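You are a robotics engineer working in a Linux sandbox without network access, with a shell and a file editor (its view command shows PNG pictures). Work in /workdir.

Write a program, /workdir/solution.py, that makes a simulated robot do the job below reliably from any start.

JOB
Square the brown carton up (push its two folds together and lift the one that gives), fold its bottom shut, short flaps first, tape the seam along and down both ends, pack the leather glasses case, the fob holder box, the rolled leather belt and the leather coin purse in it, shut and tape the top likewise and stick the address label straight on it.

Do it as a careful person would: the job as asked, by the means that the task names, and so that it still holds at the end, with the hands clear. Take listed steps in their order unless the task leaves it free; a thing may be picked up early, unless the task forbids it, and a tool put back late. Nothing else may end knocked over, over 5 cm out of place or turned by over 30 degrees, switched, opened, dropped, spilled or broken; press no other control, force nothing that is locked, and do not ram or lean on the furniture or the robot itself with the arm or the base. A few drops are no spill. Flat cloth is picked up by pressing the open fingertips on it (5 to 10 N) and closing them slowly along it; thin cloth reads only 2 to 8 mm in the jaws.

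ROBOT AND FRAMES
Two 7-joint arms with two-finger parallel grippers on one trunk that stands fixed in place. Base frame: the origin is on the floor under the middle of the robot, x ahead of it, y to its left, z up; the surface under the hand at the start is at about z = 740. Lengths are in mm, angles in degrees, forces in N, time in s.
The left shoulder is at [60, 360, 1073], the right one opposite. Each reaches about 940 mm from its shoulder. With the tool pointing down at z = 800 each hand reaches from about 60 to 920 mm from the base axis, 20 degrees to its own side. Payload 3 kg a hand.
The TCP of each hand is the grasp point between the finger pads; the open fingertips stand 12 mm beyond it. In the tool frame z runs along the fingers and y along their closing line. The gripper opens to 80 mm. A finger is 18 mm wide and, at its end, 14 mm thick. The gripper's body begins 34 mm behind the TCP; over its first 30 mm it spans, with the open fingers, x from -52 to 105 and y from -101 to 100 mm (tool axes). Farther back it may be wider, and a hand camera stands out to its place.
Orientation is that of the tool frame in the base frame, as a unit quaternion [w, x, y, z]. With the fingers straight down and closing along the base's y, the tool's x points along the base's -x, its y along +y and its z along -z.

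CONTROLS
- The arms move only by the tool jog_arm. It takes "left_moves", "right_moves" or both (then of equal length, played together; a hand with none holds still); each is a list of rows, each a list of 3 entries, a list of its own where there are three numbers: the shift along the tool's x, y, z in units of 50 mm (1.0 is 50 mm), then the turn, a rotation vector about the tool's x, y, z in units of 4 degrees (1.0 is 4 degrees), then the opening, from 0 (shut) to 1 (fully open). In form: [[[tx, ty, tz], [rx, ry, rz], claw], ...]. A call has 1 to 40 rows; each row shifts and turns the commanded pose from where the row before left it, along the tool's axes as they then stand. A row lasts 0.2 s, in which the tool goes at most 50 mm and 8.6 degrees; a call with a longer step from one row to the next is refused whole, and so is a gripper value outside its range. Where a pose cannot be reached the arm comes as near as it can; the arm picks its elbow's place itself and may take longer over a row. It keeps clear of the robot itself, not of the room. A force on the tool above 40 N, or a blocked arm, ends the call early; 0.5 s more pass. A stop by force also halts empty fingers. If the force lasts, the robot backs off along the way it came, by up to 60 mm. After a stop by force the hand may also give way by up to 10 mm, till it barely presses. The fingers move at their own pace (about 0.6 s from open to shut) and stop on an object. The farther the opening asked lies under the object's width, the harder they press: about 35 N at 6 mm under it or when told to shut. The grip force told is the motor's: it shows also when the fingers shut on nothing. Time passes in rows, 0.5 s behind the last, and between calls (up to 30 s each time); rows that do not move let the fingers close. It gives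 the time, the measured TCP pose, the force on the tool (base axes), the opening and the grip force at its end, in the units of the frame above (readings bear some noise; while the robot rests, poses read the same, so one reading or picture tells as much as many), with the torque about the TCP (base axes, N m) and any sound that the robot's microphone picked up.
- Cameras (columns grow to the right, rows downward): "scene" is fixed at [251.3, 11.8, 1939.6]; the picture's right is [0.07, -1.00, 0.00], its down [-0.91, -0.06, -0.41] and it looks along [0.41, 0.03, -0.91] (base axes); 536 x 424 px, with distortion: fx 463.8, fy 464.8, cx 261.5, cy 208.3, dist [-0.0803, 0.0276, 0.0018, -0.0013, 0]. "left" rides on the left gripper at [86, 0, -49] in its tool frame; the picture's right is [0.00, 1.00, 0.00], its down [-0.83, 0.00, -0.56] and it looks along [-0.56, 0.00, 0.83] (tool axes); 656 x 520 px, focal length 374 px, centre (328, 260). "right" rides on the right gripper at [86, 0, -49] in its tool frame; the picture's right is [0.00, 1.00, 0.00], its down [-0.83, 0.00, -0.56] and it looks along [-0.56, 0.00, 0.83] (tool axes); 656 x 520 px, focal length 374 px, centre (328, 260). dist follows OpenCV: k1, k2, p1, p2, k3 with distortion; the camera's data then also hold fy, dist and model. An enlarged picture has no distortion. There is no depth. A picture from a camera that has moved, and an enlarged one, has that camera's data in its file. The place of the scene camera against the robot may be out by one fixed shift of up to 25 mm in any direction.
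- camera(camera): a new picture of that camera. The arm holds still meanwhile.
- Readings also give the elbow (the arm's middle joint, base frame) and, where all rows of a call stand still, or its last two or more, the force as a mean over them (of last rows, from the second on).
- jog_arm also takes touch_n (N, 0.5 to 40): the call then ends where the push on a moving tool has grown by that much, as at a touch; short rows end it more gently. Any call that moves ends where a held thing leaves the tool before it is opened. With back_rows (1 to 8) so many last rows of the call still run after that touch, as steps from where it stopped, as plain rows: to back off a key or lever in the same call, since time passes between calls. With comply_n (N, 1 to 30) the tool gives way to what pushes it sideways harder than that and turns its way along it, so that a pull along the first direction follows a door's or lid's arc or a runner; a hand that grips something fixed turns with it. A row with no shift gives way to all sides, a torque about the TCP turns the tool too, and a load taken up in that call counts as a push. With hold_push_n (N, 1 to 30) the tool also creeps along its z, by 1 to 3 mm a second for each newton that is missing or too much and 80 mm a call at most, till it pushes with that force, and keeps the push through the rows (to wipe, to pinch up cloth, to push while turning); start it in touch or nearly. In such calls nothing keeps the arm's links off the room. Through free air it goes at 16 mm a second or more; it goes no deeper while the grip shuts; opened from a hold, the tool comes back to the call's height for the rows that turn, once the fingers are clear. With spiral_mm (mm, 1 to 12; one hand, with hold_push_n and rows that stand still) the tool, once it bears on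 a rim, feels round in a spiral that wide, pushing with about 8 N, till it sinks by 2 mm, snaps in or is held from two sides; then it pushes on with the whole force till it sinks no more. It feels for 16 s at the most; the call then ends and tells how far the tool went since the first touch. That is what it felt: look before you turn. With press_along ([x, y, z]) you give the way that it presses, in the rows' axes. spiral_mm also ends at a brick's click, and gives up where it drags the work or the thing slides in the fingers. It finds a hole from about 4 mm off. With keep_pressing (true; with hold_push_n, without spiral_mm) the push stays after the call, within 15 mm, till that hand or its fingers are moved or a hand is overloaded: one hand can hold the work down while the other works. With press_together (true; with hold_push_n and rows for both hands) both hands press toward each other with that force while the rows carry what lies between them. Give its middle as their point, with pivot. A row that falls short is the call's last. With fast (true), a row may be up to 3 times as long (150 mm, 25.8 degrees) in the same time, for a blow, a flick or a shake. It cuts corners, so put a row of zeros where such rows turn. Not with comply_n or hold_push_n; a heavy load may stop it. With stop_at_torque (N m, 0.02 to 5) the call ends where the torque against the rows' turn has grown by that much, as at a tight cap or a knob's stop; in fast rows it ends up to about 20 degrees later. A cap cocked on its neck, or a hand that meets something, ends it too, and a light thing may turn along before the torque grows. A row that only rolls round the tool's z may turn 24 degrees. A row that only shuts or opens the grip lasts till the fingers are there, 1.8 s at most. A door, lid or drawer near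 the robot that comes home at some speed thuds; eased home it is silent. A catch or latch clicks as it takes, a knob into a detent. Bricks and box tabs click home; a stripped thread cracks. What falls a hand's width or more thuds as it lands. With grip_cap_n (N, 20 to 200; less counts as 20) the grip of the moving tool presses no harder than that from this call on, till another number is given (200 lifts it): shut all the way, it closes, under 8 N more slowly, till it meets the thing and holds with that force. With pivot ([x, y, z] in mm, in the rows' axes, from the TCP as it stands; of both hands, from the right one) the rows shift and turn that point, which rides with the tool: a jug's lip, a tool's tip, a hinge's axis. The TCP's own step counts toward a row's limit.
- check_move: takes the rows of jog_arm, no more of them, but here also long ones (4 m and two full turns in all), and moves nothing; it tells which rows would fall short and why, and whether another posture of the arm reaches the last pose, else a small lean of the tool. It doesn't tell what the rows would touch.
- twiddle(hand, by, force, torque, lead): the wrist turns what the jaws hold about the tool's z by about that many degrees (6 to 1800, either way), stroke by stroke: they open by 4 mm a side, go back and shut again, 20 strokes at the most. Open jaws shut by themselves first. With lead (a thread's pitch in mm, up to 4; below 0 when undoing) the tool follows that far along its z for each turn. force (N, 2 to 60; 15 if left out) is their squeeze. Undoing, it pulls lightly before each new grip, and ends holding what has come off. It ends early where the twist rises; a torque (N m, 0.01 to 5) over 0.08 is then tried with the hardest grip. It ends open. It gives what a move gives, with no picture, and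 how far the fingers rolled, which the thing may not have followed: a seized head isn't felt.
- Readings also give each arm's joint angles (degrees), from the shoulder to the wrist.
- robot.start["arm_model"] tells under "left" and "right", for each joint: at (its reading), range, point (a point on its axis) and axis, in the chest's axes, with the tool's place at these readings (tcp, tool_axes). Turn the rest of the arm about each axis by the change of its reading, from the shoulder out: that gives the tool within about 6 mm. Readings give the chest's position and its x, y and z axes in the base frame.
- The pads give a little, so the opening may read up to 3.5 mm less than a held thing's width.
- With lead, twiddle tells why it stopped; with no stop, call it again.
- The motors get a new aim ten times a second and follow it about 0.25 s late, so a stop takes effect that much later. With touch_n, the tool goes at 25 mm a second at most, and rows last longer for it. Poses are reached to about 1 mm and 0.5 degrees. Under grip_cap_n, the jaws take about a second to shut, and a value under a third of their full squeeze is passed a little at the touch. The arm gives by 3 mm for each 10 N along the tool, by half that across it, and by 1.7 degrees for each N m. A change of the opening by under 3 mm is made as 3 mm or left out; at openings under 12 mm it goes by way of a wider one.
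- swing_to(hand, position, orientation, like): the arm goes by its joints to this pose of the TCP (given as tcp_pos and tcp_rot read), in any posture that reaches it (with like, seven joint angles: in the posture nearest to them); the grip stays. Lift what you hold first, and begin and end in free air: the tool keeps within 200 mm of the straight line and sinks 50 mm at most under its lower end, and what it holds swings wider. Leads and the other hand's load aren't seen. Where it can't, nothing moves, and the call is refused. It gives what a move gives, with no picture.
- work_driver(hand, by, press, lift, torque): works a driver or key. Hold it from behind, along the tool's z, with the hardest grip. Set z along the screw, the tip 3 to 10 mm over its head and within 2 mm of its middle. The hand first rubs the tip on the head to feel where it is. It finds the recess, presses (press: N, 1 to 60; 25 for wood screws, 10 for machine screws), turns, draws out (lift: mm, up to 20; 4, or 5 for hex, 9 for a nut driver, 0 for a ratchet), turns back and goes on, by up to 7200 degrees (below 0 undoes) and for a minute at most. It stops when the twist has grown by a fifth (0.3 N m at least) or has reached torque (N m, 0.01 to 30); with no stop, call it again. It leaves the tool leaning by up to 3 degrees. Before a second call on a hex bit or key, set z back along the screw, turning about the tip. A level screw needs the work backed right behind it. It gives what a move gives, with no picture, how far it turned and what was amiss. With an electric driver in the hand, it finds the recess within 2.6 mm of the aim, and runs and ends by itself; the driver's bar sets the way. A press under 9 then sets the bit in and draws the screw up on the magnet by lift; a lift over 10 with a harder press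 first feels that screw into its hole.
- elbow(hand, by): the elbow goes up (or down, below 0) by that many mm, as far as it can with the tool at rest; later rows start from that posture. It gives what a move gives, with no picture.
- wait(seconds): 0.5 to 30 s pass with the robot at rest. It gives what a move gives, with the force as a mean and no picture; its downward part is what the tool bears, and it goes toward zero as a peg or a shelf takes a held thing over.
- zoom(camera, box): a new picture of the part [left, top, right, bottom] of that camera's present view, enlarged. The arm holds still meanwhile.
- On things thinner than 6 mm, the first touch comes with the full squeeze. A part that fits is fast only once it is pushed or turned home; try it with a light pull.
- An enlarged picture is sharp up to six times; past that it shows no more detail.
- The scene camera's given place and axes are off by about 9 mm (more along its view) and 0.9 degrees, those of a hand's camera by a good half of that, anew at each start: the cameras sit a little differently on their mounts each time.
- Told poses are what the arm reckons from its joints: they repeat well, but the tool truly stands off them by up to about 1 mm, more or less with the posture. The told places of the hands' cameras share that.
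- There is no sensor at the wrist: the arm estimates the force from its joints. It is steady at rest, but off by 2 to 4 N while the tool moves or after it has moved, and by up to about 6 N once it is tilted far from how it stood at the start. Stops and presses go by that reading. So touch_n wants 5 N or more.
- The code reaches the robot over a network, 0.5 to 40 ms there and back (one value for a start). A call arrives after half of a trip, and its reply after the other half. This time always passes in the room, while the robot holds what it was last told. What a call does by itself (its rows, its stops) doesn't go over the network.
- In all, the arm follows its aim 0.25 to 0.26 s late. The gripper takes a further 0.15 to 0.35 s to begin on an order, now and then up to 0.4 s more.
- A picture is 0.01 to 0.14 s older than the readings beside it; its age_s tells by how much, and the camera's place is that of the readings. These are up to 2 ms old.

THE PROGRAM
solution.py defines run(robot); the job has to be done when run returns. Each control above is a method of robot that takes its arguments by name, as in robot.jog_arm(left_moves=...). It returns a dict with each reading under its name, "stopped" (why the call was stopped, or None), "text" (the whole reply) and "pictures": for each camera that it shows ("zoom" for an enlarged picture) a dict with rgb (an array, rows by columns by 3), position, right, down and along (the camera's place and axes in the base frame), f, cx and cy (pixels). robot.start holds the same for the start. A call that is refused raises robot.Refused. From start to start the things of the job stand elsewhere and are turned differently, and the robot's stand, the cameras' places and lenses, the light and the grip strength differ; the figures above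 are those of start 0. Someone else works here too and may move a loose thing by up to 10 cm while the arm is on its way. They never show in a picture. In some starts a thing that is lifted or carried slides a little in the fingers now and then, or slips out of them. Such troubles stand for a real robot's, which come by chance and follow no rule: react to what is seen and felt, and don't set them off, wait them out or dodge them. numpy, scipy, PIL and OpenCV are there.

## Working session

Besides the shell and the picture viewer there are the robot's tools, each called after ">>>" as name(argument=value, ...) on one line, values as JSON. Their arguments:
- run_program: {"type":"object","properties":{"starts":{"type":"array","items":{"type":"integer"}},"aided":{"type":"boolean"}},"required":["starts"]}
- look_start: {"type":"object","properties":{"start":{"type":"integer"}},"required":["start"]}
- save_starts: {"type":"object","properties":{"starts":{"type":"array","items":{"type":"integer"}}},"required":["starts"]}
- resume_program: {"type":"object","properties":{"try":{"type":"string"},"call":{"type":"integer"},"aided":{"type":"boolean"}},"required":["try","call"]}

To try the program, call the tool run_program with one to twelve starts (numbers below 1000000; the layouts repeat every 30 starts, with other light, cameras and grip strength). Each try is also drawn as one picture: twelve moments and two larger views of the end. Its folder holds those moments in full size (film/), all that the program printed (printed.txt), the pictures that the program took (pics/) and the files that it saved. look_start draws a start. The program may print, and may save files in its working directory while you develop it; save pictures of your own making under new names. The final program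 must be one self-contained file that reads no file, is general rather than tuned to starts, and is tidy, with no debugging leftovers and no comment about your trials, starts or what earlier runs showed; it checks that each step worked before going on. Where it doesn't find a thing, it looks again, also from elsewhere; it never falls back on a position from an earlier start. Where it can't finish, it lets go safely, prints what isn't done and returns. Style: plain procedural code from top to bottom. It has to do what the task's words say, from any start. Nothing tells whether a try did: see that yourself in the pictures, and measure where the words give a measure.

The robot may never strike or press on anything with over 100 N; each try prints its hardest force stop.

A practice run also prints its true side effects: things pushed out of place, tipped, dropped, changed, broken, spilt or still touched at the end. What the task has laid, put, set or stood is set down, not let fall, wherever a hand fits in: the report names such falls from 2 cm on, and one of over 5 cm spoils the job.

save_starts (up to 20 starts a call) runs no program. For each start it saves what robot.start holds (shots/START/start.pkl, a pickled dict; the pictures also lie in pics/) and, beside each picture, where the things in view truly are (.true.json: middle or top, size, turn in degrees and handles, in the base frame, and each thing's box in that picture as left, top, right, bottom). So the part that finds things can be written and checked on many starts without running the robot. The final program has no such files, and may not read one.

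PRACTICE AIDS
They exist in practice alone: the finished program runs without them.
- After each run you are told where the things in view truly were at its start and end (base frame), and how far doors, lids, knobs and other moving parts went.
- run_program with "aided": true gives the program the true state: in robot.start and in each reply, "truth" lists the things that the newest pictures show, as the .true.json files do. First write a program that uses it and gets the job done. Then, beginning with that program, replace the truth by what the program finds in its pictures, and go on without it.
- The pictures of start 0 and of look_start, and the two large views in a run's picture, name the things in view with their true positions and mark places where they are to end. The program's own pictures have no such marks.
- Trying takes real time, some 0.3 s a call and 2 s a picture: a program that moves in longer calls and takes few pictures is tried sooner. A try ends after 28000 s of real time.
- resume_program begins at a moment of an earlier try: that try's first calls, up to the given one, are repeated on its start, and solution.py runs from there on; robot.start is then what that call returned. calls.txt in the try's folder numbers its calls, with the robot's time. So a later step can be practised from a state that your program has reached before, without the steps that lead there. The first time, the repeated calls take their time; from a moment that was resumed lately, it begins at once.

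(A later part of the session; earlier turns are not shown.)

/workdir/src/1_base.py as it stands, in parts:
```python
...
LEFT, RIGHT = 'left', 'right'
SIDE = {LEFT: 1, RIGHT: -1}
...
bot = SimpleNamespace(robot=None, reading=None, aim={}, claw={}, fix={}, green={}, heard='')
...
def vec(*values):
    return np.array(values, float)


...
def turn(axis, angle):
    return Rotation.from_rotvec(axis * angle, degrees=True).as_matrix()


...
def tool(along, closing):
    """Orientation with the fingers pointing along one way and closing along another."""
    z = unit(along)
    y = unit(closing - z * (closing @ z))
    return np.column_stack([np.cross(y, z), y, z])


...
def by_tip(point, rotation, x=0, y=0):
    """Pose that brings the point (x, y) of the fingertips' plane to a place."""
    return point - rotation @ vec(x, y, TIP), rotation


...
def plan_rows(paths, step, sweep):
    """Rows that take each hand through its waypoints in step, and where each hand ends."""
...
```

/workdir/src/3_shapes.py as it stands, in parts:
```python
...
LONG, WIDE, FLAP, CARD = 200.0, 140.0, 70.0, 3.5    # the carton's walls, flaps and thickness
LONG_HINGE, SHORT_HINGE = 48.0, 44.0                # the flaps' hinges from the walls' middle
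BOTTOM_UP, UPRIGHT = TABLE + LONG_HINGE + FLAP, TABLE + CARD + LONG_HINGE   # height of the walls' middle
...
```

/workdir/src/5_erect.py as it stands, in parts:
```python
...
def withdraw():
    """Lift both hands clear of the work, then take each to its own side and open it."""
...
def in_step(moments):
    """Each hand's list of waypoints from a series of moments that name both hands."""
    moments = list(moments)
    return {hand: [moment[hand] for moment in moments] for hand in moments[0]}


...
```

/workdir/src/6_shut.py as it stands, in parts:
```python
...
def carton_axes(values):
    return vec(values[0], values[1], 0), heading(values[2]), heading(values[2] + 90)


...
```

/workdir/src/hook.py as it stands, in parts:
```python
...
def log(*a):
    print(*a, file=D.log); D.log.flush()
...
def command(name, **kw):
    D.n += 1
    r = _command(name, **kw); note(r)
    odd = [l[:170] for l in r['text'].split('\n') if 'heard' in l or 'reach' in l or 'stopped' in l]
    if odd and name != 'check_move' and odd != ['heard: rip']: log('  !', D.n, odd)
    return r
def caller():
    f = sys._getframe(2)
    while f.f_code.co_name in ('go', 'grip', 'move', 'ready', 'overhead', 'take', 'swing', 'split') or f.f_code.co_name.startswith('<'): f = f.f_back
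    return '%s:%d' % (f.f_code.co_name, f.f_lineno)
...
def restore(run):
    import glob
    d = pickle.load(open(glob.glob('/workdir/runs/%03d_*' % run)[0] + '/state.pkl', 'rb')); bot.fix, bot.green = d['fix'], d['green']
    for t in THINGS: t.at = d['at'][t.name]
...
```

```bash
cd /workdir; cat src/4_vision.py src/5_erect.py
```

```text
# ---------------------------------------------------------------- finding things

def cover(picture, shape):
    """The pixels that a shape covers."""
    mask = np.zeros(picture.rgb.shape[:2], np.uint8)
    for solid in shape:
        pixels = np.clip(project(picture, solid), -4000, 4000)
        cv2.fillConvexPoly(mask, cv2.convexHull(np.int32(pixels * 16)), 1, shift=4)
    return mask


def tints(picture):
    """Each pixel's redness, blueness and lightness (log ratios) against the green table's."""
    logs = np.log(cv2.GaussianBlur(picture.rgb.astype(np.float32), (0, 0), 1.0) + 4)
    red, blue, light = logs[..., 0] - logs[..., 1], logs[..., 2] - logs[..., 1], logs[..., 1]
    green = (red + blue < -0.2) & (red < 0.02) & (blue < 0) & (light > 3.6)
    if green.mean() > 0.1 or picture.camera not in bot.green:
        bot.green[picture.camera] = [np.median(layer[green]) for layer in (red, blue, light)]
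    return [layer - table for layer, table in zip((red, blue, light), bot.green[picture.camera])]


def evidence(picture, colour, hidden=()):
    """How much each pixel speaks for (up to 1) or against (down to -1) a colour; 0 where it is hidden."""
    red, blue, light = tints(picture)
    if colour == 'brown':
        grey = np.clip((red - 0.08) / 0.06, 0, 1)
        score = np.clip((red - blue - 0.31) / 0.12, 0.6 * grey - 1, 1)
        score[(red > 0.8) | (red + blue < -0.15)] = -0.4
    elif colour == 'not green':
        score = (np.maximum(red, blue) - 0.17) / 0.08
    elif colour == 'red':
        score = np.minimum(red - 0.7, red + blue - 0.45) / 0.12
    elif colour == 'blue':
        score = np.minimum(blue - red - 0.05, blue - 0.15) / 0.1
    elif colour == 'dark brown':
        score = np.minimum(np.minimum(red + blue - 0.34, 0.75 - red), red - blue + 0.1) / 0.06
    elif colour == 'white':
        score = np.minimum(light - 0.1, 2 * (0.35 - red + blue)) / 0.15
    else:
        tan = cv2.GaussianBlur(red + 0.35 * blue, (0, 0), 1.5)
        wood = (red - blue > 0.35) & (red < 0.6) & (cover(picture, shape_at(BOARD, *BOARD.at)) > 0)
        tan -= np.median(tan[wood]) if wood.sum() > 500 else 0.26
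        score = np.minimum(np.minimum(tan - 0.032, 0.13 - tan) / 0.02, (light + 0.25) / 0.1)
    return np.float32(np.clip(score, -1, 1) * (1 - cover(picture, [*picture.hands, *hidden])))


def agreement(views, shape):
    """The evidence inside a shape's outlines, less that just outside them; near 2 for a perfect match."""
    inside, outside = [], []
    for picture, score in views:
        mask = cover(picture, shape)
        rim = cv2.dilate(mask, np.ones((13, 13))) - mask
        core = cv2.erode(mask, np.ones((13, 13)))
        inside.append(score[(mask > core) & (score != 0)])
        outside.append(score[(rim > 0) & (score != 0)])
    inside, outside = np.concatenate(inside), np.concatenate(outside)
    return inside.mean() - outside.mean() if min(len(inside), len(outside)) > 200 else 0.0


def refine(views, model, values, steps):
    """Adjust the values that have a step, till the model's shape covers the most evidence."""
    values, steps = vec(*values), vec(*steps)
    free = np.eye(len(values))[steps > 0] * steps

    def cost(change):
        shape, total = model(*(values + change @ free)), 0
        for picture, score in views:
            mask = cover(picture, shape)
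            total -= cv2.mean(score, mask)[0] * cv2.countNonZero(mask)
        return total

    best = np.zeros(len(free))
    for size in 1, -0.4, 0.15:
        simplex = best + np.vstack([0 * best, size * np.eye(len(best))])
        best = minimize(cost, best, method='Nelder-Mead', options={
            'initial_simplex': simplex, 'xatol': 0.02, 'fatol': 1e9, 'maxfev': 80 * len(best)}).x
    return values + best @ free


def search(views, model, level, yaws, region):
    """The place and yaw in a region (x from, to, y from, to) at which a model's plan fits best."""
    cell, reach = 3.0, 75
    xs, ys = (np.arange(low, high + cell, cell) for low, high in (region[:2], region[2:]))
    grid = np.stack(np.meshgrid(xs[0] + cell * np.arange(-reach, len(xs) + reach),
                                ys[0] + cell * np.arange(-reach, len(ys) + reach), [level]), -1)[:, :, 0]
    plan = sum(cv2.remap(cv2.blur(score, (3, 3)), np.float32(project(picture, grid)), None, cv2.INTER_LINEAR)
               for picture, score in views)
    best = -np.inf, None
    for yaw in yaws:
        mask = np.zeros((2 * reach + 1,) * 2, np.uint8)
        for solid in model(0, 0, yaw):
            cv2.fillConvexPoly(mask, cv2.convexHull(np.int32(np.round(solid[:, :2] / cell) + reach)), 1)
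        rim = cv2.dilate(mask, np.ones((7, 7))) - mask
        scores = cv2.matchTemplate(plan, np.float32(mask / mask.sum() - 0.6 * rim / rim.sum()), cv2.TM_CCORR)
        _, top, _, (i, j) = cv2.minMaxLoc(scores)
        if top > best[0]:
            best = top, (xs[i], ys[j], yaw)
    return best[1]


def locate(item, pictures, region, hidden=()):
    """A thing's place and yaw from pictures, and how well its shape agrees with them."""
    views = [(picture, evidence(picture, item.colour, hidden)) for picture in pictures]

    def model(x, y, yaw):
        return shape_at(item, x, y, yaw)

    rough = search(views, model, item.level + item.top, range(-90, item.period - 90, 10), region)
    x, y, yaw = refine(views, model, rough, (5, 5, 5 * (item.period > 10)))
    return vec(x, y, wrap(yaw, item.period)), agreement(views, model(x, y, yaw))


# ---------------------------------------------------------------- looking at the carton

WORKPLACE = vec(660, -35, 0)        # where the carton stands, seam along x, while it is shut and taped
CLEAR = 1060                        # hands at this height pass over everything


def withdraw():
    """Lift both hands clear of the work, then take each to its own side and open it."""
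    paths = {}
    for hand, side in SIDE.items():
        (x, y, z), rotation = bot.aim[hand]
        z = max(z, CLEAR)
        paths[hand] = [(vec(x, y, z), rotation), (vec(min(x, 660), side * max(side * y, 240), z), rotation, 1)]
    move(**paths)


def carton_views(target, yaw=65):
    """Both hands look at the carton from their own sides."""
    withdraw()
    for hand, side in SIDE.items():
        swing(hand, look_pose(target, -side * yaw, 420), [20, 10, 0, 100, 0, 70, 20 - yaw])
    hidden = placed([block(296, 206, TABLE, TABLE + 40)], *BOARD.at)
    hidden += placed([drum(58, TABLE, TABLE + 60, *HUB[:2]), block(310, 60, TABLE, TABLE + 55, 0, -30)], *GUN.at)
    return [(picture, evidence(picture, 'brown', hidden)) for picture in map(take, SIDE)]


def find_lying(angle):
    """Place, yaw and opening angle of the carton where it lies."""
    for target, yaw in (vec(680, 0, 790), 65), (vec(700, 0, 830), 35):
        views = carton_views(target, yaw)
        fits = []
        for guess in {2, angle}:
            rough = search(views, lambda *at: lying(*at, guess), TABLE + WIDE * sin(guess) * 0.6 + 8,
                           range(-60, 61, 10), (540, 900, -100, 260))
            values = refine(views, lying, (*rough, guess), (8, 8, 4, 3))
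            fits.append((agreement(views, lying(*values)), values))
        bot.quality, values = max(fits, key=lambda fit: fit[0])
        if bot.quality > 1.0:
            return values
    raise Failed('the lying carton was not found')


def find_standing(level, guess):
    """Place, yaw, wall angle and upper flaps of the standing carton, starting from a guess at them."""
    def model(*values):
        return standing(level, *values)

    for yaw in 65, 35:
        views = carton_views(vec(*guess[:2], level), yaw)
        for ways in [(0, 0)], [(x, y) for x in (-70, 0, 70) for y in (-70, 0, 70)]:
            fits = []
            for way in ways:
                values = vec(guess[0] + way[0], guess[1] + way[1], *guess[2:])
                values = refine(views, model, values, (20, 20, 10, 8, 0, 0, 0, 0))
                fits.append((agreement(views, model(*values)), values))
            values = refine(views, model, max(fits, key=lambda fit: fit[0])[1], (4, 4, 2, 2, 10, 10, 10, 10))
            bot.quality = agreement(views, model(*values))
            if bot.quality > 1.1:
                values[2] = wrap(values[2], 180)
                return values
    raise Failed('the standing carton was not found')


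# ---------------------------------------------------------------- squaring the carton up

def slide_flat(at, goal):
    """Press a fingertip of each hand on the flat carton and take it to a goal (x, y, yaw)."""
    def fingers(part, height):
        x, y, yaw = at + (goal - at) * part
        return {hand: (*by_tip(vec(x, y, TABLE + height + thick) + across * heading(yaw + 90),
                               down(-SIDE[hand] * 90)), 0)
                for hand, across, thick in ((LEFT, 82, 8), (RIGHT, -105, 12))}

    move(**fingers(0, 60))
    move(**fingers(0, -5), step=12, rest=1)
    move(**in_step(fingers(part, -5) for part in np.linspace(0.2, 1, 5)), step=12)
    move(**fingers(1, 60), step=20)


def in_step(moments):
    """Each hand's list of waypoints from a series of moments that name both hands."""
    moments = list(moments)
    return {hand: [moment[hand] for moment in moments] for hand in moments[0]}


def push_folds(x, y, yaw):
    """Push the flat carton's folds together and lift the right one, so that the tube opens."""
    ahead, left = heading(yaw), heading(yaw + 90)

    def fingers(angle, slide, press, lift=0):
        fixed = vec(x, y, TABLE + lift) - 12 * ahead + (LONG / 2 - slide) * left
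        giving = fixed - (LONG + WIDE * cos(angle)) * left + (4.6 + WIDE * sin(angle)) * Z
        lean = np.interp(angle, [55, 78], [8, 18])
        return {LEFT: (*by_tip(fixed - press * left + (1.7 + 18 * sin(lean)) * Z,
                               turn(ahead, -lean) @ down(yaw - 90), x=-9), 0),
                RIGHT: (*by_tip(giving + press * left, turn(ahead, 8) @ down(yaw + 90), x=-9), 0)}

    move(**fingers(2, 0, -10, 40))
    move(**fingers(2, 0, -10), step=10)
    move(**in_step(fingers(angle, 0, 8) for angle in (2, 3, 5, 8)), step=3)
    move(**in_step(fingers(angle, np.interp(angle, [10, 60], [0, 125]), np.interp(angle, [12, 30], [4, 1]))
                   for angle in np.linspace(12, 78, 15)), step=6, sweep=2)
    move(**in_step(fingers(angle, np.interp(angle, [36, 60], [45, 125]), 0) for angle in range(72, 35, -6)), step=8)
    apart = {LEFT: shifted(LEFT, 8 * left), RIGHT: shifted(RIGHT, -35 * left)}
    move(**apart, step=6)


def open_carton():
    """Bring the flat carton between the board and the tape gun, and open it where it lies."""
    goal = vec(612, min(shape_at(BOARD, *BOARD.at)[0][:, 1].min() - 36, 200) - LONG / 2, 0)
    angle = 2
    for _ in range(7):
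        values = find_lying(angle)
        if values[3] > 16:
            return values
        if (abs(values[:3] - goal) > (10, 6, 3)).any():
            slide_flat(values[:3], goal)
        else:
            push_folds(*values[:3])
            angle = 32
    raise Failed('the carton did not open')


def stand_up(x, y, yaw, angle):
    """Pinch the upper bottom flap and tip the carton onto its far end. Gives where it should then be."""
    height = WIDE * sin(angle) + 1.5 * CARD
    hinge = vec(x, y, TABLE + height) - LONG_HINGE * heading(yaw) - WIDE / 2 * cos(angle) * heading(yaw + 90)
    goal = vec(WORKPLACE[0] + height / 2, 0, 0)

    def holding(tilt, part, lift, back=0):
        course = yaw * (1 - part)
        along = heading(course) * cos(tilt) - Z * sin(tilt)
        place = (hinge + (goal - hinge) * part) * vec(1, 1, 0)
        place[2] = TABLE + (2 * LONG_HINGE + FLAP) * sin(tilt) + height * cos(tilt) + lift
        return place - along * (FLAP - 15 + back), tool(along, np.cross(heading(course + 90), along))

    bend = 10
    bend_lift = hinge[2] - holding(bend, 0, 0)[0][2] + (FLAP - 15) * sin(bend)
    ready(LEFT)
    swing(RIGHT, holding(bend, 0, bend_lift + 130, 70), [54, 27, -6, 137, -126, 63, 78])
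    go(RIGHT, (*holding(bend, 0, bend_lift - 5, 50), 0.55))
    go(RIGHT, holding(bend, 0, bend_lift - 3), step=12)
    grip(RIGHT, 0)
    if not 1 < opening(RIGHT) < 8:
        raise Failed('the flap was missed')
    go(RIGHT, [holding(tilt, part, lift) for tilt, part, lift in
               ((12, 0, 8), (25, 0.1, 12), (40, 0.3, 12), (55, 0.5, 12), (70, 0.75, 12), (90, 1, 14))], step=15, sweep=4)
    go(RIGHT, holding(90, 1, -2), step=5, rest=2)
    grip(RIGHT, 0.4)
    go(RIGHT, shifted(RIGHT, 60 * Z), step=15)
    return vec(WORKPLACE[0], 0, -90, angle, 0, 0, 0, 0)


def squeeze_standing(x, y, yaw, angle, most):
    """Push the standing carton's two folds together till its walls meet at the angle most."""
    course = wrap(yaw + angle / 2 + 90, 180) - 90       # along the folds' bisector, to the right

    def fingers(now, part, gap, lift=0):
        middle = vec(x, y, 0) + (vec(WORKPLACE[0], 0, 0) - vec(x, y, 0)) * part + (BOTTOM_UP + 16 + lift) * Z
        way = course + (-90 - course) * part
        diagonal = LONG * heading(way - now / 2) + WIDE * heading(way + now / 2)
        moment = {}
        for hand, side in SIDE.items():
            along = side * heading(way) * cos(10) - Z * sin(10)
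            point = middle - side * (diagonal / 2 + (2 + gap) * heading(way))
            moment[hand] = (*by_tip(point, tool(along, np.cross(along, Z)), x=9), 0)
        return moment

    for hand in SIDE:
        ready(hand)
        swing(hand, fingers(angle, 0, 60, 170)[hand], SIDEWAYS)
    move(**fingers(angle, 0, 25))
    move(**fingers(angle, 0, 0), step=8)
    rest = max(angle, 0.6 * most)
    move(**in_step(fingers(now, min(1, (now - angle) / min(30, most - angle)), 0)
                   for now in np.linspace(angle, most, 16)[1:]), step=4, rest=3)
    move(**in_step(fingers(now, 1, 0) for now in np.linspace(most, rest - 12, 9)), step=6)
    move(**fingers(rest - 12, 1, 40), step=15)
    return vec(WORKPLACE[0], 0, -90 - rest / 2, rest, 0, 0, 0, 0)


SIDEWAYS = [5, 42, -5, 104, 88, 82, 33]


def align(values, level, goal=WORKPLACE):
    """Pinch the right long flap and set the open carton at the workplace, its seam along x."""
    x, y, yaw, angle = values[:4]

    def pinch(middle, course, height, gap=0):
        place = middle - heading(course + angle) * WIDE / 2 - heading(course + 90) * (CARD / 2 + gap)
        return place + (level + LONG_HINGE + FLAP - 18 + height) * Z, down(course)

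    ready(LEFT)
    go(RIGHT, (*pinch(vec(x, y, 0), yaw, 70), 0.6))
    go(RIGHT, pinch(vec(x, y, 0), yaw, 0), step=15)
    grip(RIGHT, 0)
    if not 1 < opening(RIGHT) < 8:
        raise Failed('the flap was missed')
    go(RIGHT, [pinch(vec(x, y, 0), yaw, 2), pinch(goal, 0, 2), pinch(goal, 0, 0)], step=10, sweep=4)
    grip(RIGHT, 0.5)
    go(RIGHT, shifted(RIGHT, 70 * Z), step=20)
    return vec(*goal[:2], 0, *values[3:])


def square_carton(values):
    """Fold the standing tube beyond square, till it springs back to square, and align it."""
    most = 128
    for _ in range(5):
        values = find_standing(BOTTOM_UP, values)
        if values[3] > 89:
            break
        if values[3] > 60:
            most = min(most + 1 + 93 - values[3], 138)
        values = squeeze_standing(*values[:4], most)
    if not 80 < values[3] < 100:
        raise Failed('the carton did not stay square')
    for _ in range(4):
        if (abs(values[:3] - WORKPLACE) < (10, 10, 4)).all():
            return values
        values = find_standing(BOTTOM_UP, align(values, BOTTOM_UP))
    raise Failed('the carton could not be aligned')


def survey():
    pictures = calibrate_cameras()
    for item, hand, region in (BOARD, LEFT, (600, 860, 200, 480)), (GUN, RIGHT, (560, 900, -480, -100)):
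        item.at, quality = locate(item, [picture for picture in pictures if picture.camera == hand], region)
        if quality < 0.8:
            raise Failed(f'the {item.name} was not found')
```

```bash
cd /workdir; cat src/6_shut.py src/hook.py dev/x2.py dev/mk.sh dev/show.py dev/off.py
```

```text
# ---------------------------------------------------------------- folding an end shut
# At a flap, a fingertip's place is (inward, up) from the flap's hinge.

def carton_axes(values):
    return vec(values[0], values[1], 0), heading(values[2]), heading(values[2] + 90)


def at_long_flap(hand, values, level, inward, up, lean=30):
    """Pose of a hand's shut fingertips at the long flap on its side."""
    middle, seam, left = carton_axes(values)
    side = SIDE[hand]
    point = middle + side * (WIDE / 2 - inward) * left + (5 - 25 * side) * seam + (level + LONG_HINGE + up) * Z
    return (*by_tip(point, tool(-Z * cos(lean) - side * left * sin(lean), side * seam)), 0)


def fold_short_flaps(values, level, depth):
    """Each hand bends one short flap beyond level with the inner one of its open fingers."""
    middle, seam, left = carton_axes(values)

    def fingers(inward, up, lean=0, sink=0):
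        moment = {}
        for hand, end in (LEFT, -1), (RIGHT, 1):
            point = middle + end * (LONG / 2 - inward) * seam + (level + SHORT_HINGE + up - sink * depth[hand]) * Z
            rotation = turn(left, -lean * (end > 0)) @ tool(-Z, -end * seam)
            moment[hand] = (*by_tip(point, rotation, y=47), 1)
        return moment

    withdraw()
    move(**fingers(-24, 125, 15))
    move(**fingers(-24, 60, 15), step=25)
    move(**in_step([fingers(-5, 56, 15), fingers(12, 30, 10), fingers(26, 3), fingers(31, 0, sink=1)]), step=6)
    move(**in_step([fingers(24, 30), fingers(5, 100, 15)]), step=15)


def fold_long_flaps(values, level, depth):
    """The left hand keeps both short flaps down while the right long flap goes over them; then the left one."""
    middle, seam, left = carton_axes(values)
    stroke = [(-84, 15), (-64, 17), (-53, 31), (-40, 44), (-30, 60), (-12, 62), (4, 60), (18, 52), (29, 40),
              (39, 23), (42, 7), (42, 0)]

    def holding(along, up, tilt=0):
        point = middle + 32 * left + along * seam + (level + SHORT_HINGE + up) * Z
        return (*by_tip(point, turn(left, tilt) @ tool(-Z, seam)), 1)

    def pushing(hand, flap):
        points = stroke[0 if flap < -15 else 4:]
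        return [at_long_flap(hand, values, level, *point) for point in [(points[0][0] - 15, 115), *points]]

    right, left_over = pushing(RIGHT, values[4]), pushing(LEFT, values[6])
    withdraw()
    move(left=holding(8, 125, 15), right=right[0])
    move(left=holding(8, 64, 15), right=right[1], step=20)
    go(LEFT, [holding(-7, 38, 15), holding(0, 10, 5), holding(0, -depth)], step=5, sweep=3, rest=1)
    go(RIGHT, right[2:-3], step=5)
    go(LEFT, [holding(0, 105), left_over[0]], step=20)
    go(RIGHT, right[-3:], step=5)
    go(LEFT, left_over[1], step=20)
    go(LEFT, left_over[2:], step=5, rest=1)
    move(**in_step({hand: at_long_flap(hand, values, level, *point) for hand in SIDE}
                   for point in ((20, 50), (-30, 100))), step=12)


def shut_end(values, level):
    """Fold the upper flaps, short ones first. Gives the carton's values afterwards."""
    full = level == UPRIGHT
    fold_short_flaps(values, level, {LEFT: 11, RIGHT: 2} if full else {LEFT: 13, RIGHT: 13})
    values = find_standing(level, vec(*values[:5], 53, values[6], 53))
    fold_long_flaps(values, level, 4 if full else 11)
    return find_standing(level, vec(*values[:4], 50, 75, 50, 75))


# ---------------------------------------------------------------- taping

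GUN_GRIP = vec(-38, -18, 0), tool(vec(sin(25), 0, -cos(25)), -Y)    # the hand's pose in the gun's frame


def on_gun(at, back=0):
    """The hand's pose on the gun where it lies, or so far back along the fingers."""
    rotation = turn(Z, at[2])
    place = vec(at[0], at[1], GUN_LEVEL) + rotation @ (GUN_GRIP[0] - back * GUN_GRIP[1][:, 2])
    return place, rotation @ GUN_GRIP[1]


def with_roller(point, seam, lean):
    """The hand's pose that has the gun's roller at a point, its handle leaning toward the robot."""
    ahead, side = -Z * cos(lean) + seam * sin(lean), Z * sin(lean) + seam * cos(lean)
    axes = np.column_stack([ahead, side, np.cross(ahead, side)])
    return point + axes @ (bot.gun_grip[0] - ROLLER), axes @ bot.gun_grip[1]


def pick_gun():
    swing(RIGHT, on_gun(GUN.at, 260), [10, 10, 1, 115, 0, 50, -170])
    go(RIGHT, (*on_gun(GUN.at, 130), 0.7), rest=1)
    GUN.at, quality = locate(GUN, [take(RIGHT)], (560, 900, -480, -100))
    go(RIGHT, on_gun(GUN.at, 50))
    go(RIGHT, on_gun(GUN.at), step=12)
    grip(RIGHT, 0)
    if not 15 < opening(RIGHT) < 28:
        raise Failed('the tape gun was missed')
    bot.gun_grip = GUN_GRIP
    take(RIGHT)
    go(RIGHT, shifted(RIGHT, 50 * Z), step=15, rest=1)
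    take(RIGHT)


def return_gun():
    place, rotation = on_gun(GUN.at)
    go(RIGHT, with_roller(vec(640, -250, 880), X, 0))
    go(RIGHT, [(place + 200 * Z, rotation), (place + 20 * Z, rotation)], step=30)
    go(RIGHT, (place, rotation), step=6, rest=1)
    grip(RIGHT, 0.6)
    go(RIGHT, on_gun(GUN.at, 120), step=25)


def lay_tape(values, level):
    """Roll tape up the far wall, along the seam and down the near wall, and cut it there."""
    middle, seam, left = carton_axes(values)
    top, wall = level + LONG_HINGE + CARD + 1, LONG / 2 + CARD

    def roller(along, up, lean=0):
        return with_roller(middle + along * seam + (top + up) * Z, seam, lean)

    def holding(along, up, aside=0):
        point = middle + along * seam + aside * left + (top + up) * Z
        return (*by_tip(point, turn(left, -12) @ tool(-Z, left), x=9), 0.8)

    go(RIGHT, [shifted(RIGHT, 200 * Z), with_roller(middle + 125 * seam - 200 * left + (top - 20) * Z, seam, 0)])
    go(LEFT, [holding(-75, 110), holding(-75, 45)])
    go(LEFT, holding(-75, -7), step=8)
    go(RIGHT, roller(wall + 25, -40), rest=1)
    take(RIGHT)
    go(RIGHT, roller(wall + 7, -40), step=3, rest=2)
    go(RIGHT, [roller(wall + 7, -5)] + [roller(wall + 8 * cos(a), 8 * sin(a)) for a in (0, 30, 60, 90)]
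       + [roller(60, 7)], step=4)
    go(LEFT, [holding(-75, 50), holding(-20, 90, 230)], step=30)
    go(RIGHT, [roller(-20, 7, 25), roller(-96, 7, 38)], step=6, sweep=3)
    go(LEFT, [holding(55, 60, 180), holding(55, 25)])
    go(LEFT, holding(55, -7), step=8)
    go(RIGHT, [roller(-wall - 8 * sin(a), 8 * cos(a), 38 + a / 13) for a in (0, 30, 60, 90)]
       + [roller(-wall - 8, -76, 45)], step=4, sweep=2)
    bot.heard = ''
    for lean in 38, 34, 30:
        go(RIGHT, roller(-wall - 9.5, -76, lean), step=4, sweep=2, rest=2)
        if 'snap' in bot.heard:
            break
    go(RIGHT, [roller(-wall - 35, -72, 36), roller(-wall - 35, 40, 30)], step=12)
    go(LEFT, [holding(55, 50), holding(0, 120, 330)], step=30)


def tape_end(values, level):
    withdraw()
    ready(LEFT)
    pick_gun()
    lay_tape(values, level)
    return_gun()
    return find_standing(level, vec(*values[:4], 90, 90, 90, 90))




# ================================================================ development hooks (never in the final build)
import pickle, os, time, sys
from PIL import Image
np.set_printoptions(precision=1, suppress=True, linewidth=170)
D = SimpleNamespace(n=0, truth={}, fresh={}, seen=[], log=None, verbose=False, t0=0)
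def log(*a):
    print(*a, file=D.log); D.log.flush()
def note(r):
    if r.get('truth') is not None and r.get('pictures'):
        D.seen = []
        for t in r['truth']:
            n = t['name'].replace('brown carton ', ''); D.truth[n] = D.fresh[n] = t; D.seen.append(n)
_command, _move, _take, _swing = command, move, take, swing
def command(name, **kw):
    D.n += 1
    r = _command(name, **kw); note(r)
    odd = [l[:170] for l in r['text'].split('\n') if 'heard' in l or 'reach' in l or 'stopped' in l]
    if odd and name != 'check_move' and odd != ['heard: rip']: log('  !', D.n, odd)
    return r
def caller():
    f = sys._getframe(2)
    while f.f_code.co_name in ('go', 'grip', 'move', 'ready', 'overhead', 'take', 'swing', 'split') or f.f_code.co_name.startswith('<'): f = f.f_back
    return '%s:%d' % (f.f_code.co_name, f.f_lineno)
def margin(h):
    q = np.array(bot.reading[h + '_joint angles']); lo = np.array([-164, -99, -164, 6, -164, -33, -209]); hi = np.array([164, 99, 164, 174, 164, 179, 119])
    return np.minimum(q - lo, hi - q).min()
def move(step=45, sweep=8, rest=0, **paths):
    who = caller()
    try: _move(step, sweep, rest, **paths)
    except Failed:
        log('  FAIL', who, *[np.round(bot.reading[h + '_joint angles']).astype(int) for h in paths], *[pose(h)[0] for h in paths]); raise
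    for h in paths:
        e = pose(h)[0] - bot.aim[h][0]; m = margin(h)
        if D.verbose or np.linalg.norm(e) > 2.5 or m < 4:
            log('%d %s %s (%.0f %.0f %.0f) e(%.0f %.0f %.0f) F(%.0f %.0f %.0f) o%.0f' % (D.n, who, h[0], *pose(h)[0], *e, *force(h), opening(h)), np.round(bot.reading[h + '_joint angles']).astype(int) if m < 8 else '')
def take(camera):
    p = _take(camera)
    pickle.dump(dict(pic=vars(p), who=caller(), truth={n: D.truth[n] for n in D.seen}, fix=bot.fix, reading={k: v for k, v in bot.reading.items() if k not in ('pictures', 'truth', 'arm_model')}), open('p_%03d.pkl' % D.n, 'wb'))
    return p
def joints(): log('  q', *[np.round(bot.reading[h + '_joint angles']).astype(int) for h in SIDE])
def state(tag=''):
    o = []
    for n in D.seen:
        t = D.truth[n]
        if 'now' in t and abs(t['now']) > 1.5 and (n not in ('left wall', 'right wall') or 'back wall' not in D.seen): o.append('%s=%d' % (''.join(w[0] for w in n.split()), t['now']))
        elif n == 'brown carton': o.append('@%d,%d,%d y%s t%s' % (*t['centre'], t.get('yaw'), t.get('tilt')))
    log('  ##', D.n, tag, ' '.join(sorted(o)))
def peek(name, c=(680, 0, 800), rad=260):
    if not hasattr(D, 'scene'): D.scene = (bot.robot.start.get('pictures') or {}).get('scene') or command('camera', camera='scene')['pictures']['scene']
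    q = D.scene; d = vec(*c) - q['position']; u = vec(q['cx'], q['cy']) + q['f'] * vec(d @ q['right'], d @ q['down']) / (d @ q['along']); k = min(211, rad * q['f'] / np.linalg.norm(d)) * vec(1.26, 1)
    u = np.clip(u, k, vec(536, 424) - k); r = command('zoom', camera='scene', box=[int(e) for e in (*(u - k), *(u + k))])
    Image.fromarray(np.uint8(next(iter(r['pictures'].values()))['rgb'])).save('s_%s.png' % name); state(name)
def snap(h, name): Image.fromarray(take(h).rgb).save('s_%s.png' % name)
def keep():
    pickle.dump(dict(fix=bot.fix, green=bot.green, at={t.name: t.at for t in THINGS}), open('state.pkl', 'wb'))
def restore(run):
    import glob
    d = pickle.load(open(glob.glob('/workdir/runs/%03d_*' % run)[0] + '/state.pkl', 'rb')); bot.fix, bot.green = d['fix'], d['green']
    for t in THINGS: t.at = d['at'][t.name]
THINGS = BOARD, GUN, LABEL, CASE, FOB_BOX, BELT, PURSE
TN = {'order board': 'order board', 'tape gun': 'red tape gun', 'address label': 'address label', 'glasses case': 'leather glasses case', 'fob holder box': 'fob holder box', 'belt': 'rolled leather belt', 'coin purse': 'leather coin purse'}
_locate, _find_lying, _find_standing = locate, find_lying, find_standing
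def locate(item, *a, **k):
    at, q = _locate(item, *a, **k); t = D.truth.get(TN[item.name])
    log('  see', D.n, item.name, at, 'q%.1f' % q, *(['err', vec(*(at[:2] - t['centre'][:2]), wrap(at[2] - t['yaw'] - (90 if item in (BOARD, LABEL) else 0), item.period) * (item is not BELT))] if t else []))
    return at, q
def find_lying(*a, **k):
    v = _find_lying(*a, **k); t = D.truth.get('brown carton'); keep()
    log('  see', D.n, 'lying', v, 'q%.1f' % bot.quality, *(['err', v - vec(*t['centre'][:2], t['yaw'] + 90, 180 - D.truth['back wall']['now'])] if t and 'back wall' in D.truth else []))
    return v
def find_standing(*a, **k):
    D.fresh = {}; v = _find_standing(*a, **k); t = D.fresh; keep(); o = []
    for a, b in (('brown carton', 'back wall'), ('left wall', 'right wall')):
        if a in t and b in t: o = ['err', v[:2] - (vec(*t[a]['centre']) + t[b]['centre'])[:2] / 2]
    if 'brown carton' in t: o += ['yaw %.1f' % wrap(v[2] - t['brown carton']['yaw'], 180)]
    if 'back wall' in t: o += ['ang %.0f' % (180 - t['back wall']['now'])]
    log('  see', D.n, 'standing', np.round(v).astype(int), 'q%.1f' % bot.quality, *o, *['%s=%d' % (''.join(w[0] for w in n.split()[:2]), t[n]['now']) for n in sorted(t) if 'flap' in n and abs(t[n]['now']) > 2])
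    return v
def dev_begin(robot):
    D.log = open('log.txt', 'w'); D.t0 = time.time()
    bot.robot, bot.reading = robot, robot.start; note(robot.start)
    for h in SIDE:
        bot.aim[h] = pose(h); bot.claw[h] = 0 if robot.start[h + '_gripper_force'] > 5 else min(1, opening(h) / 80)
    bot.fix = {c: np.zeros(6) for c in SIDE}
def run(robot):
    dev_begin(robot)
    try: main()
    except Failed as e:
        log('FAILED', e); peek('fail', rad=400)
    log('real s %.0f robot s %.0f calls %d' % (time.time() - D.t0, bot.reading['t'], D.n))
_move1 = move
def stepwise(on=True):
    """split every move into one call per waypoint, with a log line and truth for each"""
    global move
    def split(step=45, sweep=8, rest=0, **paths):
        paths = {h: p if isinstance(p, list) else [p] for h, p in paths.items()}
        for k in range(max(map(len, paths.values()))):
            _move1(step, sweep, rest, **{h: p[min(k, len(p) - 1)] for h, p in paths.items()})
            if on == 2: command('camera', camera='scene'); state()
    move = split if on else _move1; D.verbose = bool(on)
def main():
    restore(50); D.verbose=True
    v=vec(669,-35,0,83,0,0,0,0)
    v=shut_end(v,BOTTOM_UP); peek('shut')
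    v=tape_end(v,BOTTOM_UP); peek('taped')
#!/bin/bash
# dev build: src parts + hook + experiment -> solution.py
cd /workdir; cat src/[0-9]_*.py src/hook.py "$@" > solution.py; python3 -m py_compile solution.py
#!/usr/bin/env python3
"""show.py [-r run] [-c cols] [-s scale] names... : log + montage of the last run"""
import sys,glob,os,argparse
sys.path.insert(0,'/workdir/tmp'); from mont import mont
a=argparse.ArgumentParser(); a.add_argument('-r'); a.add_argument('-c',type=int,default=3); a.add_argument('-s',type=float,default=.7); a.add_argument('-q',action='store_true'); a.add_argument('-t',type=int,default=60); a.add_argument('n',nargs='*'); a=a.parse_args()
d=sorted(glob.glob('/workdir/runs/%s*'%(a.r or '')),key=lambda p:int(os.path.basename(p).split('_')[0]))[-1]
print(d)
if not a.q and os.path.exists(d+'/log.txt'): print(''.join(open(d+'/log.txt').readlines()[-a.t:]))
fs=[f for n in a.n for f in sorted(glob.glob(d+'/s_'+n+'.png'))] if a.n else sorted(glob.glob(d+'/s_*.png'))
if fs: mont(fs,'/workdir/tmp/m.png',a.c,a.s,labels=[os.path.basename(f)[2:-4] for f in fs])
"""offline helpers: exec this"""
import glob,pickle,json,time,sys,os
for _f in sorted(glob.glob('/workdir/src/[0-9]_*.py')): exec(compile(open(_f).read(),_f,'exec'))
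sys.path.insert(0,'/workdir/tmp'); sys.path.insert(0,'/workdir/dev'); from mont import mont
from PIL import Image
np.set_printoptions(precision=1,suppress=True,linewidth=190)
def rundir(r): return glob.glob('/workdir/runs/%03d_*'%r)[0]
def load(r,n,fix=None):
    d=pickle.load(open(rundir(r)+'/p_%03d.pkl'%n,'rb')); p=SimpleNamespace(**d['pic']); bot.reading=d['reading']
    p.hands=[s for h in SIDE for s in hand_shape(h)[3 if h==p.camera else 0:]]
    p.truth=d['truth']; p.who=d['who']; p.n=n; p.fix=d['fix']
    return corrected(p,(fix or d['fix'])[p.camera])
def numbers(r): return sorted(int(f[-7:-4]) for f in glob.glob(rundir(r)+'/p_*.pkl'))
def outline(p,*shapes,img=None):
    im=(p.rgb if img is None else img).copy()
    for sh,c in zip(shapes,[(255,255,0),(0,255,255),(255,0,255)]*9):
        cs,_=cv2.findContours(cover(p,sh),cv2.RETR_LIST,cv2.CHAIN_APPROX_NONE); cv2.drawContours(im,cs,-1,c,1)
    return Image.fromarray(im)
def evimg(e): return np.dstack([np.uint8(127+127*e)]*3)
TN={'order board':'order board','tape gun':'red tape gun','address label':'address label','glasses case':'leather glasses case','fob holder box':'fob holder box','belt':'rolled leather belt','coin purse':'leather coin purse'}
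def err(item,at,T):
    t=T[TN[item.name]]; yaw=t['yaw']+(90 if item in(BOARD,LABEL) else 0)
    return vec(at[0]-t['centre'][0],at[1]-t['centre'][1],wrap(at[2]-yaw,item.period) if item is not BELT else 0)
```

>>> resume_program(try="050_start19", call=134, aided=true)

```text
start 19: the program ran to its end; ended at 219 s after 4 calls; force stops 0; side effects: none; picture: runs/051_start19/film.png
truly, at the start (base frame, mm): brown carton middle [728.0, 50.0, 742.0], turned -124.0 degrees; leather glasses case middle [834.0, 346.0, 761.0], turned -93.0 degrees; brown carton inside top [693.0, 73.0, 813.0], turned -124.0 degrees; fob holder box middle [739.0, 346.0, 763.0], turned -86.0 degrees; rolled leather belt middle [644.0, 395.0, 760.0], turned 120.0 degrees; leather coin purse middle [647.0, 295.0, 757.0], turned -2.0 degrees; address label middle [797.0, -409.0, 815.0], turned -80.0 degrees; brown carton right bottom flap middle [567.0, -47.0, 744.0], turned to -0.0 degrees (shut 90.0, open 0.0); brown carton back bottom flap middle [580.0, -20.0, 751.0], turned to 0.0 degrees (shut 90.0, open 0.0); brown carton right wall middle [633.0, -92.0, 744.0], turned to 2.0 degrees (shut 90.0, open 0.0); order board middle [739.0, 346.0, 743.0], turned -90.0 degrees; brown carton back wall middle [650.0, -67.0, 751.0], turned to 178.0 degrees (shut 90.0, open 0.0)
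truly, at the end (base frame, mm): brown carton middle [675.0, 36.0, 859.0], turned 180.0 degrees; leather glasses case middle [834.0, 346.0, 761.0], turned -93.0 degrees; brown carton inside top [675.0, -35.0, 901.0], turned 180.0 degrees; fob holder box middle [739.0, 346.0, 763.0], turned -86.0 degrees; rolled leather belt middle [644.0, 395.0, 760.0], turned 120.0 degrees; leather coin purse middle [647.0, 295.0, 757.0], turned -2.0 degrees; address label middle [797.0, -409.0, 815.0], turned -80.0 degrees; brown carton right bottom flap middle [566.0, -35.0, 939.0], turned to -0.0 degrees (shut 90.0, open 0.0); brown carton left bottom flap middle [769.0, -35.0, 939.0], turned to 0.0 degrees (shut 90.0, open 0.0); brown carton back bottom flap middle [659.0, -106.0, 943.0], turned to -0.0 degrees (shut 90.0, open 0.0); brown carton front bottom flap middle [675.0, 36.0, 943.0], turned to 0.0 degrees (shut 90.0, open 0.0); brown carton right wall middle [566.0, -35.0, 859.0], turned to 83.4 degrees (shut 90.0, open 0.0); brown carton left wall middle [769.0, -35.0, 859.0], turned to 83.4 degrees (shut 90.0, open 0.0); brown carton back wall middle [659.0, -106.0, 859.0], turned to 96.6 degrees (shut 90.0, open 0.0); brown carton right top flap middle [566.0, -35.0, 779.0], turned to 0.1 degrees (shut 90.0, open 0.0); brown carton left top flap middle [769.0, -35.0, 779.0], turned to 0.0 degrees (shut 90.0, open 0.0)
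truly, parts that move: brown carton right bottom flap turns from 90 (shut) to 0 (open) degrees: -0 at the start, -0 to -0 on the way, -0 at the end; brown carton back bottom flap turns from 90 (shut) to 0 (open) degrees: 0 at the start, -6.1 to 0.5 on the way, -0 at the end; brown carton right wall turns from 90 (shut) to 0 (open) degrees: 2 at the start, 2 to 131.6 on the way, 83.4 at the end; brown carton back wall turns from 90 (shut) to 0 (open) degrees: 178 at the start, 48.4 to 178 on the way, 96.6 at the end; brown carton left wall turns from 90 (shut) to 0 (open) degrees: 2 at the start, 2 to 131.6 on the way, 83.4 at the end; brown carton left top flap turns from 90 (shut) to 0 (open) degrees: 0 at the start, 0 to 0 on the way, 0 at the end; brown carton back top flap turns from 90 (shut) to 0 (open) degrees: 0 at the start, 0 to 0.4 on the way, 0.2 at the end; brown carton right top flap turns from 90 (shut) to 0 (open) degrees: -0 at the start, -0 to 0.1 on the way, 0.1 at the end
```

```bash
cd /workdir; python3 dev/show.py
```

```text
/workdir/runs/051_start19
1 withdraw:498 l (614 240 1182) e(-0 0 0) F(-1 -1 -0) o80 
1 withdraw:498 r (615 -241 1184) e(0 -1 1) F(-0 -0 1) o80 
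  ! 2 ['left hand out of reach, approached as far as the arm can: row 8 (row 8: the arm would meet the other arm; short by 36.0 mm and 3.0 degrees)', 'right hand out of reach, approached as far as the arm can: row 8 (row 8: the arm is stretched; short by 10.0 mm and 1.0 degrees)', 'stopped in row 8 (left hand): the arm was blocked (arm near the other arm); the commanded pose is now the measured one']
  FAIL fold_short_flaps:744 [ 29   6  10 113  -1  61 -48] [ 23  47   0  52  -6  70 -63] [ 512.7    0.3 1055.4] [ 809.7  -57.8 1063.4]
FAILED stopped in row 8 (left hand): the arm was blocked (arm near the other arm); the commanded pose is now the measured one
  ## 4 fail bw=96
real s 4 robot s 219 calls 4
```

```bash
cd /workdir; cat >> src/hook.py <<'EOF'
def dry(fn, *a, **k):
    """run a step without moving: collect its waypoints and give them to check_move"""
    global move, take, swing
    saved = move, take, swing, dict(bot.aim), dict(bot.claw); seq = {h: [] for h in SIDE}; who = []
    def rec(step=45, sweep=8, rest=0, **paths):
        paths = {h: p if isinstance(p, list) else [p] for h, p in paths.items()}; n = max(map(len, paths.values()))
        for i in sorted({*range(0, n, max(1, n // 3)), n - 1}):
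            for h in SIDE:
                if h in paths: bot.aim[h] = paths[h][min(i, len(paths[h]) - 1)][:2]
                seq[h].append(bot.aim[h])
            who.append(caller())
    move = rec; take = lambda h: None; swing = lambda h, g, j: rec(**{h: g})
    try: fn(*a, **k)
    finally: move, take, swing, bot.aim, bot.claw = saved
    rows, _ = plan_rows({h: s[:40] for h, s in seq.items()}, 1e4, 1e4)
    r = command('check_move', **{h + '_moves': rows[h] for h in SIDE})
    return r['text'], who
EOF
cat > dev/x3.py <<'EOF'
def fsf(values, level, out, off):
    middle, seam, left = carton_axes(values); depth={LEFT:13,RIGHT:13}
    def fingers(inward, up, lean=0, sink=0):
        moment = {}
        for hand, end in (LEFT, -1), (RIGHT, 1):
            point = middle + end * (LONG / 2 - inward) * seam - end*off*left + (level + SHORT_HINGE + up - sink * depth[hand]) * Z
            rotation = turn(seam, end*out) @ turn(left, -lean * (end > 0)) @ tool(-Z, -end * seam)
            moment[hand] = (*by_tip(point, rotation, y=47), 1)
        return moment
    withdraw()
    move(**fingers(-24, 95, 15))
    move(**fingers(-24, 60, 15), step=25)
    move(**in_step([fingers(-5, 56, 15), fingers(12, 30, 10), fingers(26, 3), fingers(31, 0, sink=1)]), step=6)
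def main():
    restore(50)
    for s in 0,-15,-30:
      for out,off in (0,0),(10,0),(10,20),(20,20):
        t,who=dry(fsf,vec(669,-35,s,83,0,0,0,0),BOTTOM_UP,out,off); log(s,out,off,t[:420].replace('\n',' | '))
EOF
dev/mk.sh dev/x3.py
```

```text
(no output)
```

>>> resume_program(try="050_start19", call=134, aided=true)

```text
start 19: the program ran to its end; ended at 216 s after 12 calls; force stops 0; side effects: none; picture: runs/052_start19/film.png
truly, at the start (base frame, mm): brown carton middle [728.0, 50.0, 742.0], turned -124.0 degrees; leather glasses case middle [834.0, 346.0, 761.0], turned -93.0 degrees; brown carton inside top [693.0, 73.0, 813.0], turned -124.0 degrees; fob holder box middle [739.0, 346.0, 763.0], turned -86.0 degrees; rolled leather belt middle [644.0, 395.0, 760.0], turned 120.0 degrees; leather coin purse middle [647.0, 295.0, 757.0], turned -2.0 degrees; address label middle [797.0, -409.0, 815.0], turned -80.0 degrees; brown carton right bottom flap middle [567.0, -47.0, 744.0], turned to -0.0 degrees (shut 90.0, open 0.0); brown carton back bottom flap middle [580.0, -20.0, 751.0], turned to 0.0 degrees (shut 90.0, open 0.0); brown carton right wall middle [633.0, -92.0, 744.0], turned to 2.0 degrees (shut 90.0, open 0.0); order board middle [739.0, 346.0, 743.0], turned -90.0 degrees; brown carton back wall middle [650.0, -67.0, 751.0], turned to 178.0 degrees (shut 90.0, open 0.0)
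truly, at the end (base frame, mm): brown carton middle [675.0, 36.0, 859.0], turned 180.0 degrees; leather glasses case middle [834.0, 346.0, 761.0], turned -93.0 degrees; brown carton inside top [675.0, -35.0, 901.0], turned 180.0 degrees; fob holder box middle [739.0, 346.0, 763.0], turned -86.0 degrees; rolled leather belt middle [644.0, 395.0, 760.0], turned 120.0 degrees; leather coin purse middle [647.0, 295.0, 757.0], turned -2.0 degrees; address label middle [797.0, -409.0, 815.0], turned -80.0 degrees; brown carton back bottom flap middle [659.0, -106.0, 943.0], turned to -0.0 degrees (shut 90.0, open 0.0); brown carton front bottom flap middle [675.0, 36.0, 943.0], turned to 0.0 degrees (shut 90.0, open 0.0); brown carton right bottom flap middle [566.0, -35.0, 939.0], turned to -0.0 degrees (shut 90.0, open 0.0); brown carton left bottom flap middle [769.0, -35.0, 939.0], turned to 0.0 degrees (shut 90.0, open 0.0); brown carton back wall middle [659.0, -106.0, 859.0], turned to 96.6 degrees (shut 90.0, open 0.0); brown carton right wall middle [566.0, -35.0, 859.0], turned to 83.4 degrees (shut 90.0, open 0.0); brown carton left wall middle [769.0, -35.0, 859.0], turned to 83.4 degrees (shut 90.0, open 0.0); brown carton back top flap middle [659.0, -106.0, 775.0], turned to 0.2 degrees (shut 90.0, open 0.0); brown carton front top flap middle [675.0, 36.0, 775.0], turned to 0.3 degrees (shut 90.0, open 0.0)
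truly, parts that move: brown carton right bottom flap turns from 90 (shut) to 0 (open) degrees: -0 at the start, -0 to -0 on the way, -0 at the end; brown carton back bottom flap turns from 90 (shut) to 0 (open) degrees: 0 at the start, 0 to 0 on the way, -0 at the end; brown carton right wall turns from 90 (shut) to 0 (open) degrees: 2 at the start, 2 to 83.4 on the way, 83.4 at the end; brown carton back wall turns from 90 (shut) to 0 (open) degrees: 178 at the start, 96.6 to 178 on the way, 96.6 at the end; brown carton front bottom flap turns from 90 (shut) to 0 (open) degrees: 0 at the start, 0 to 0 on the way, 0 at the end; brown carton left bottom flap turns from 90 (shut) to 0 (open) degrees: 0 at the start, 0 to 0 on the way, 0 at the end; brown carton left wall turns from 90 (shut) to 0 (open) degrees: 83.4 at the start, 83.4 to 83.4 on the way, 83.4 at the end; brown carton back top flap turns from 90 (shut) to 0 (open) degrees: 0.2 at the start, 0.2 to 0.2 on the way, 0.2 at the end
```

```bash
cd /workdir; python3 dev/show.py
```

```text
/workdir/runs/052_start19
0 0 0 left hand would fall short: row 3 (row 3: the arm would meet the other arm; short by 37.0 mm and 3.0 degrees; another posture of the arm reaches the last pose)
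0 10 0 every row is in reach
0 10 20 every row is in reach
0 20 20 every row is in reach
-15 0 0 left hand would fall short: row 6, 7, 8 (row 6: the arm would meet the other arm; short by 18.0 mm and 0.0 degrees; another posture of the arm reaches the last pose)
-15 10 0 every row is in reach
-15 10 20 every row is in reach
-15 20 20 every row is in reach
-30 0 0 every row is in reach
-30 10 0 every row is in reach
-30 10 20 every row is in reach
-30 20 20 every row is in reach
real s 2 robot s 215 calls 12
```

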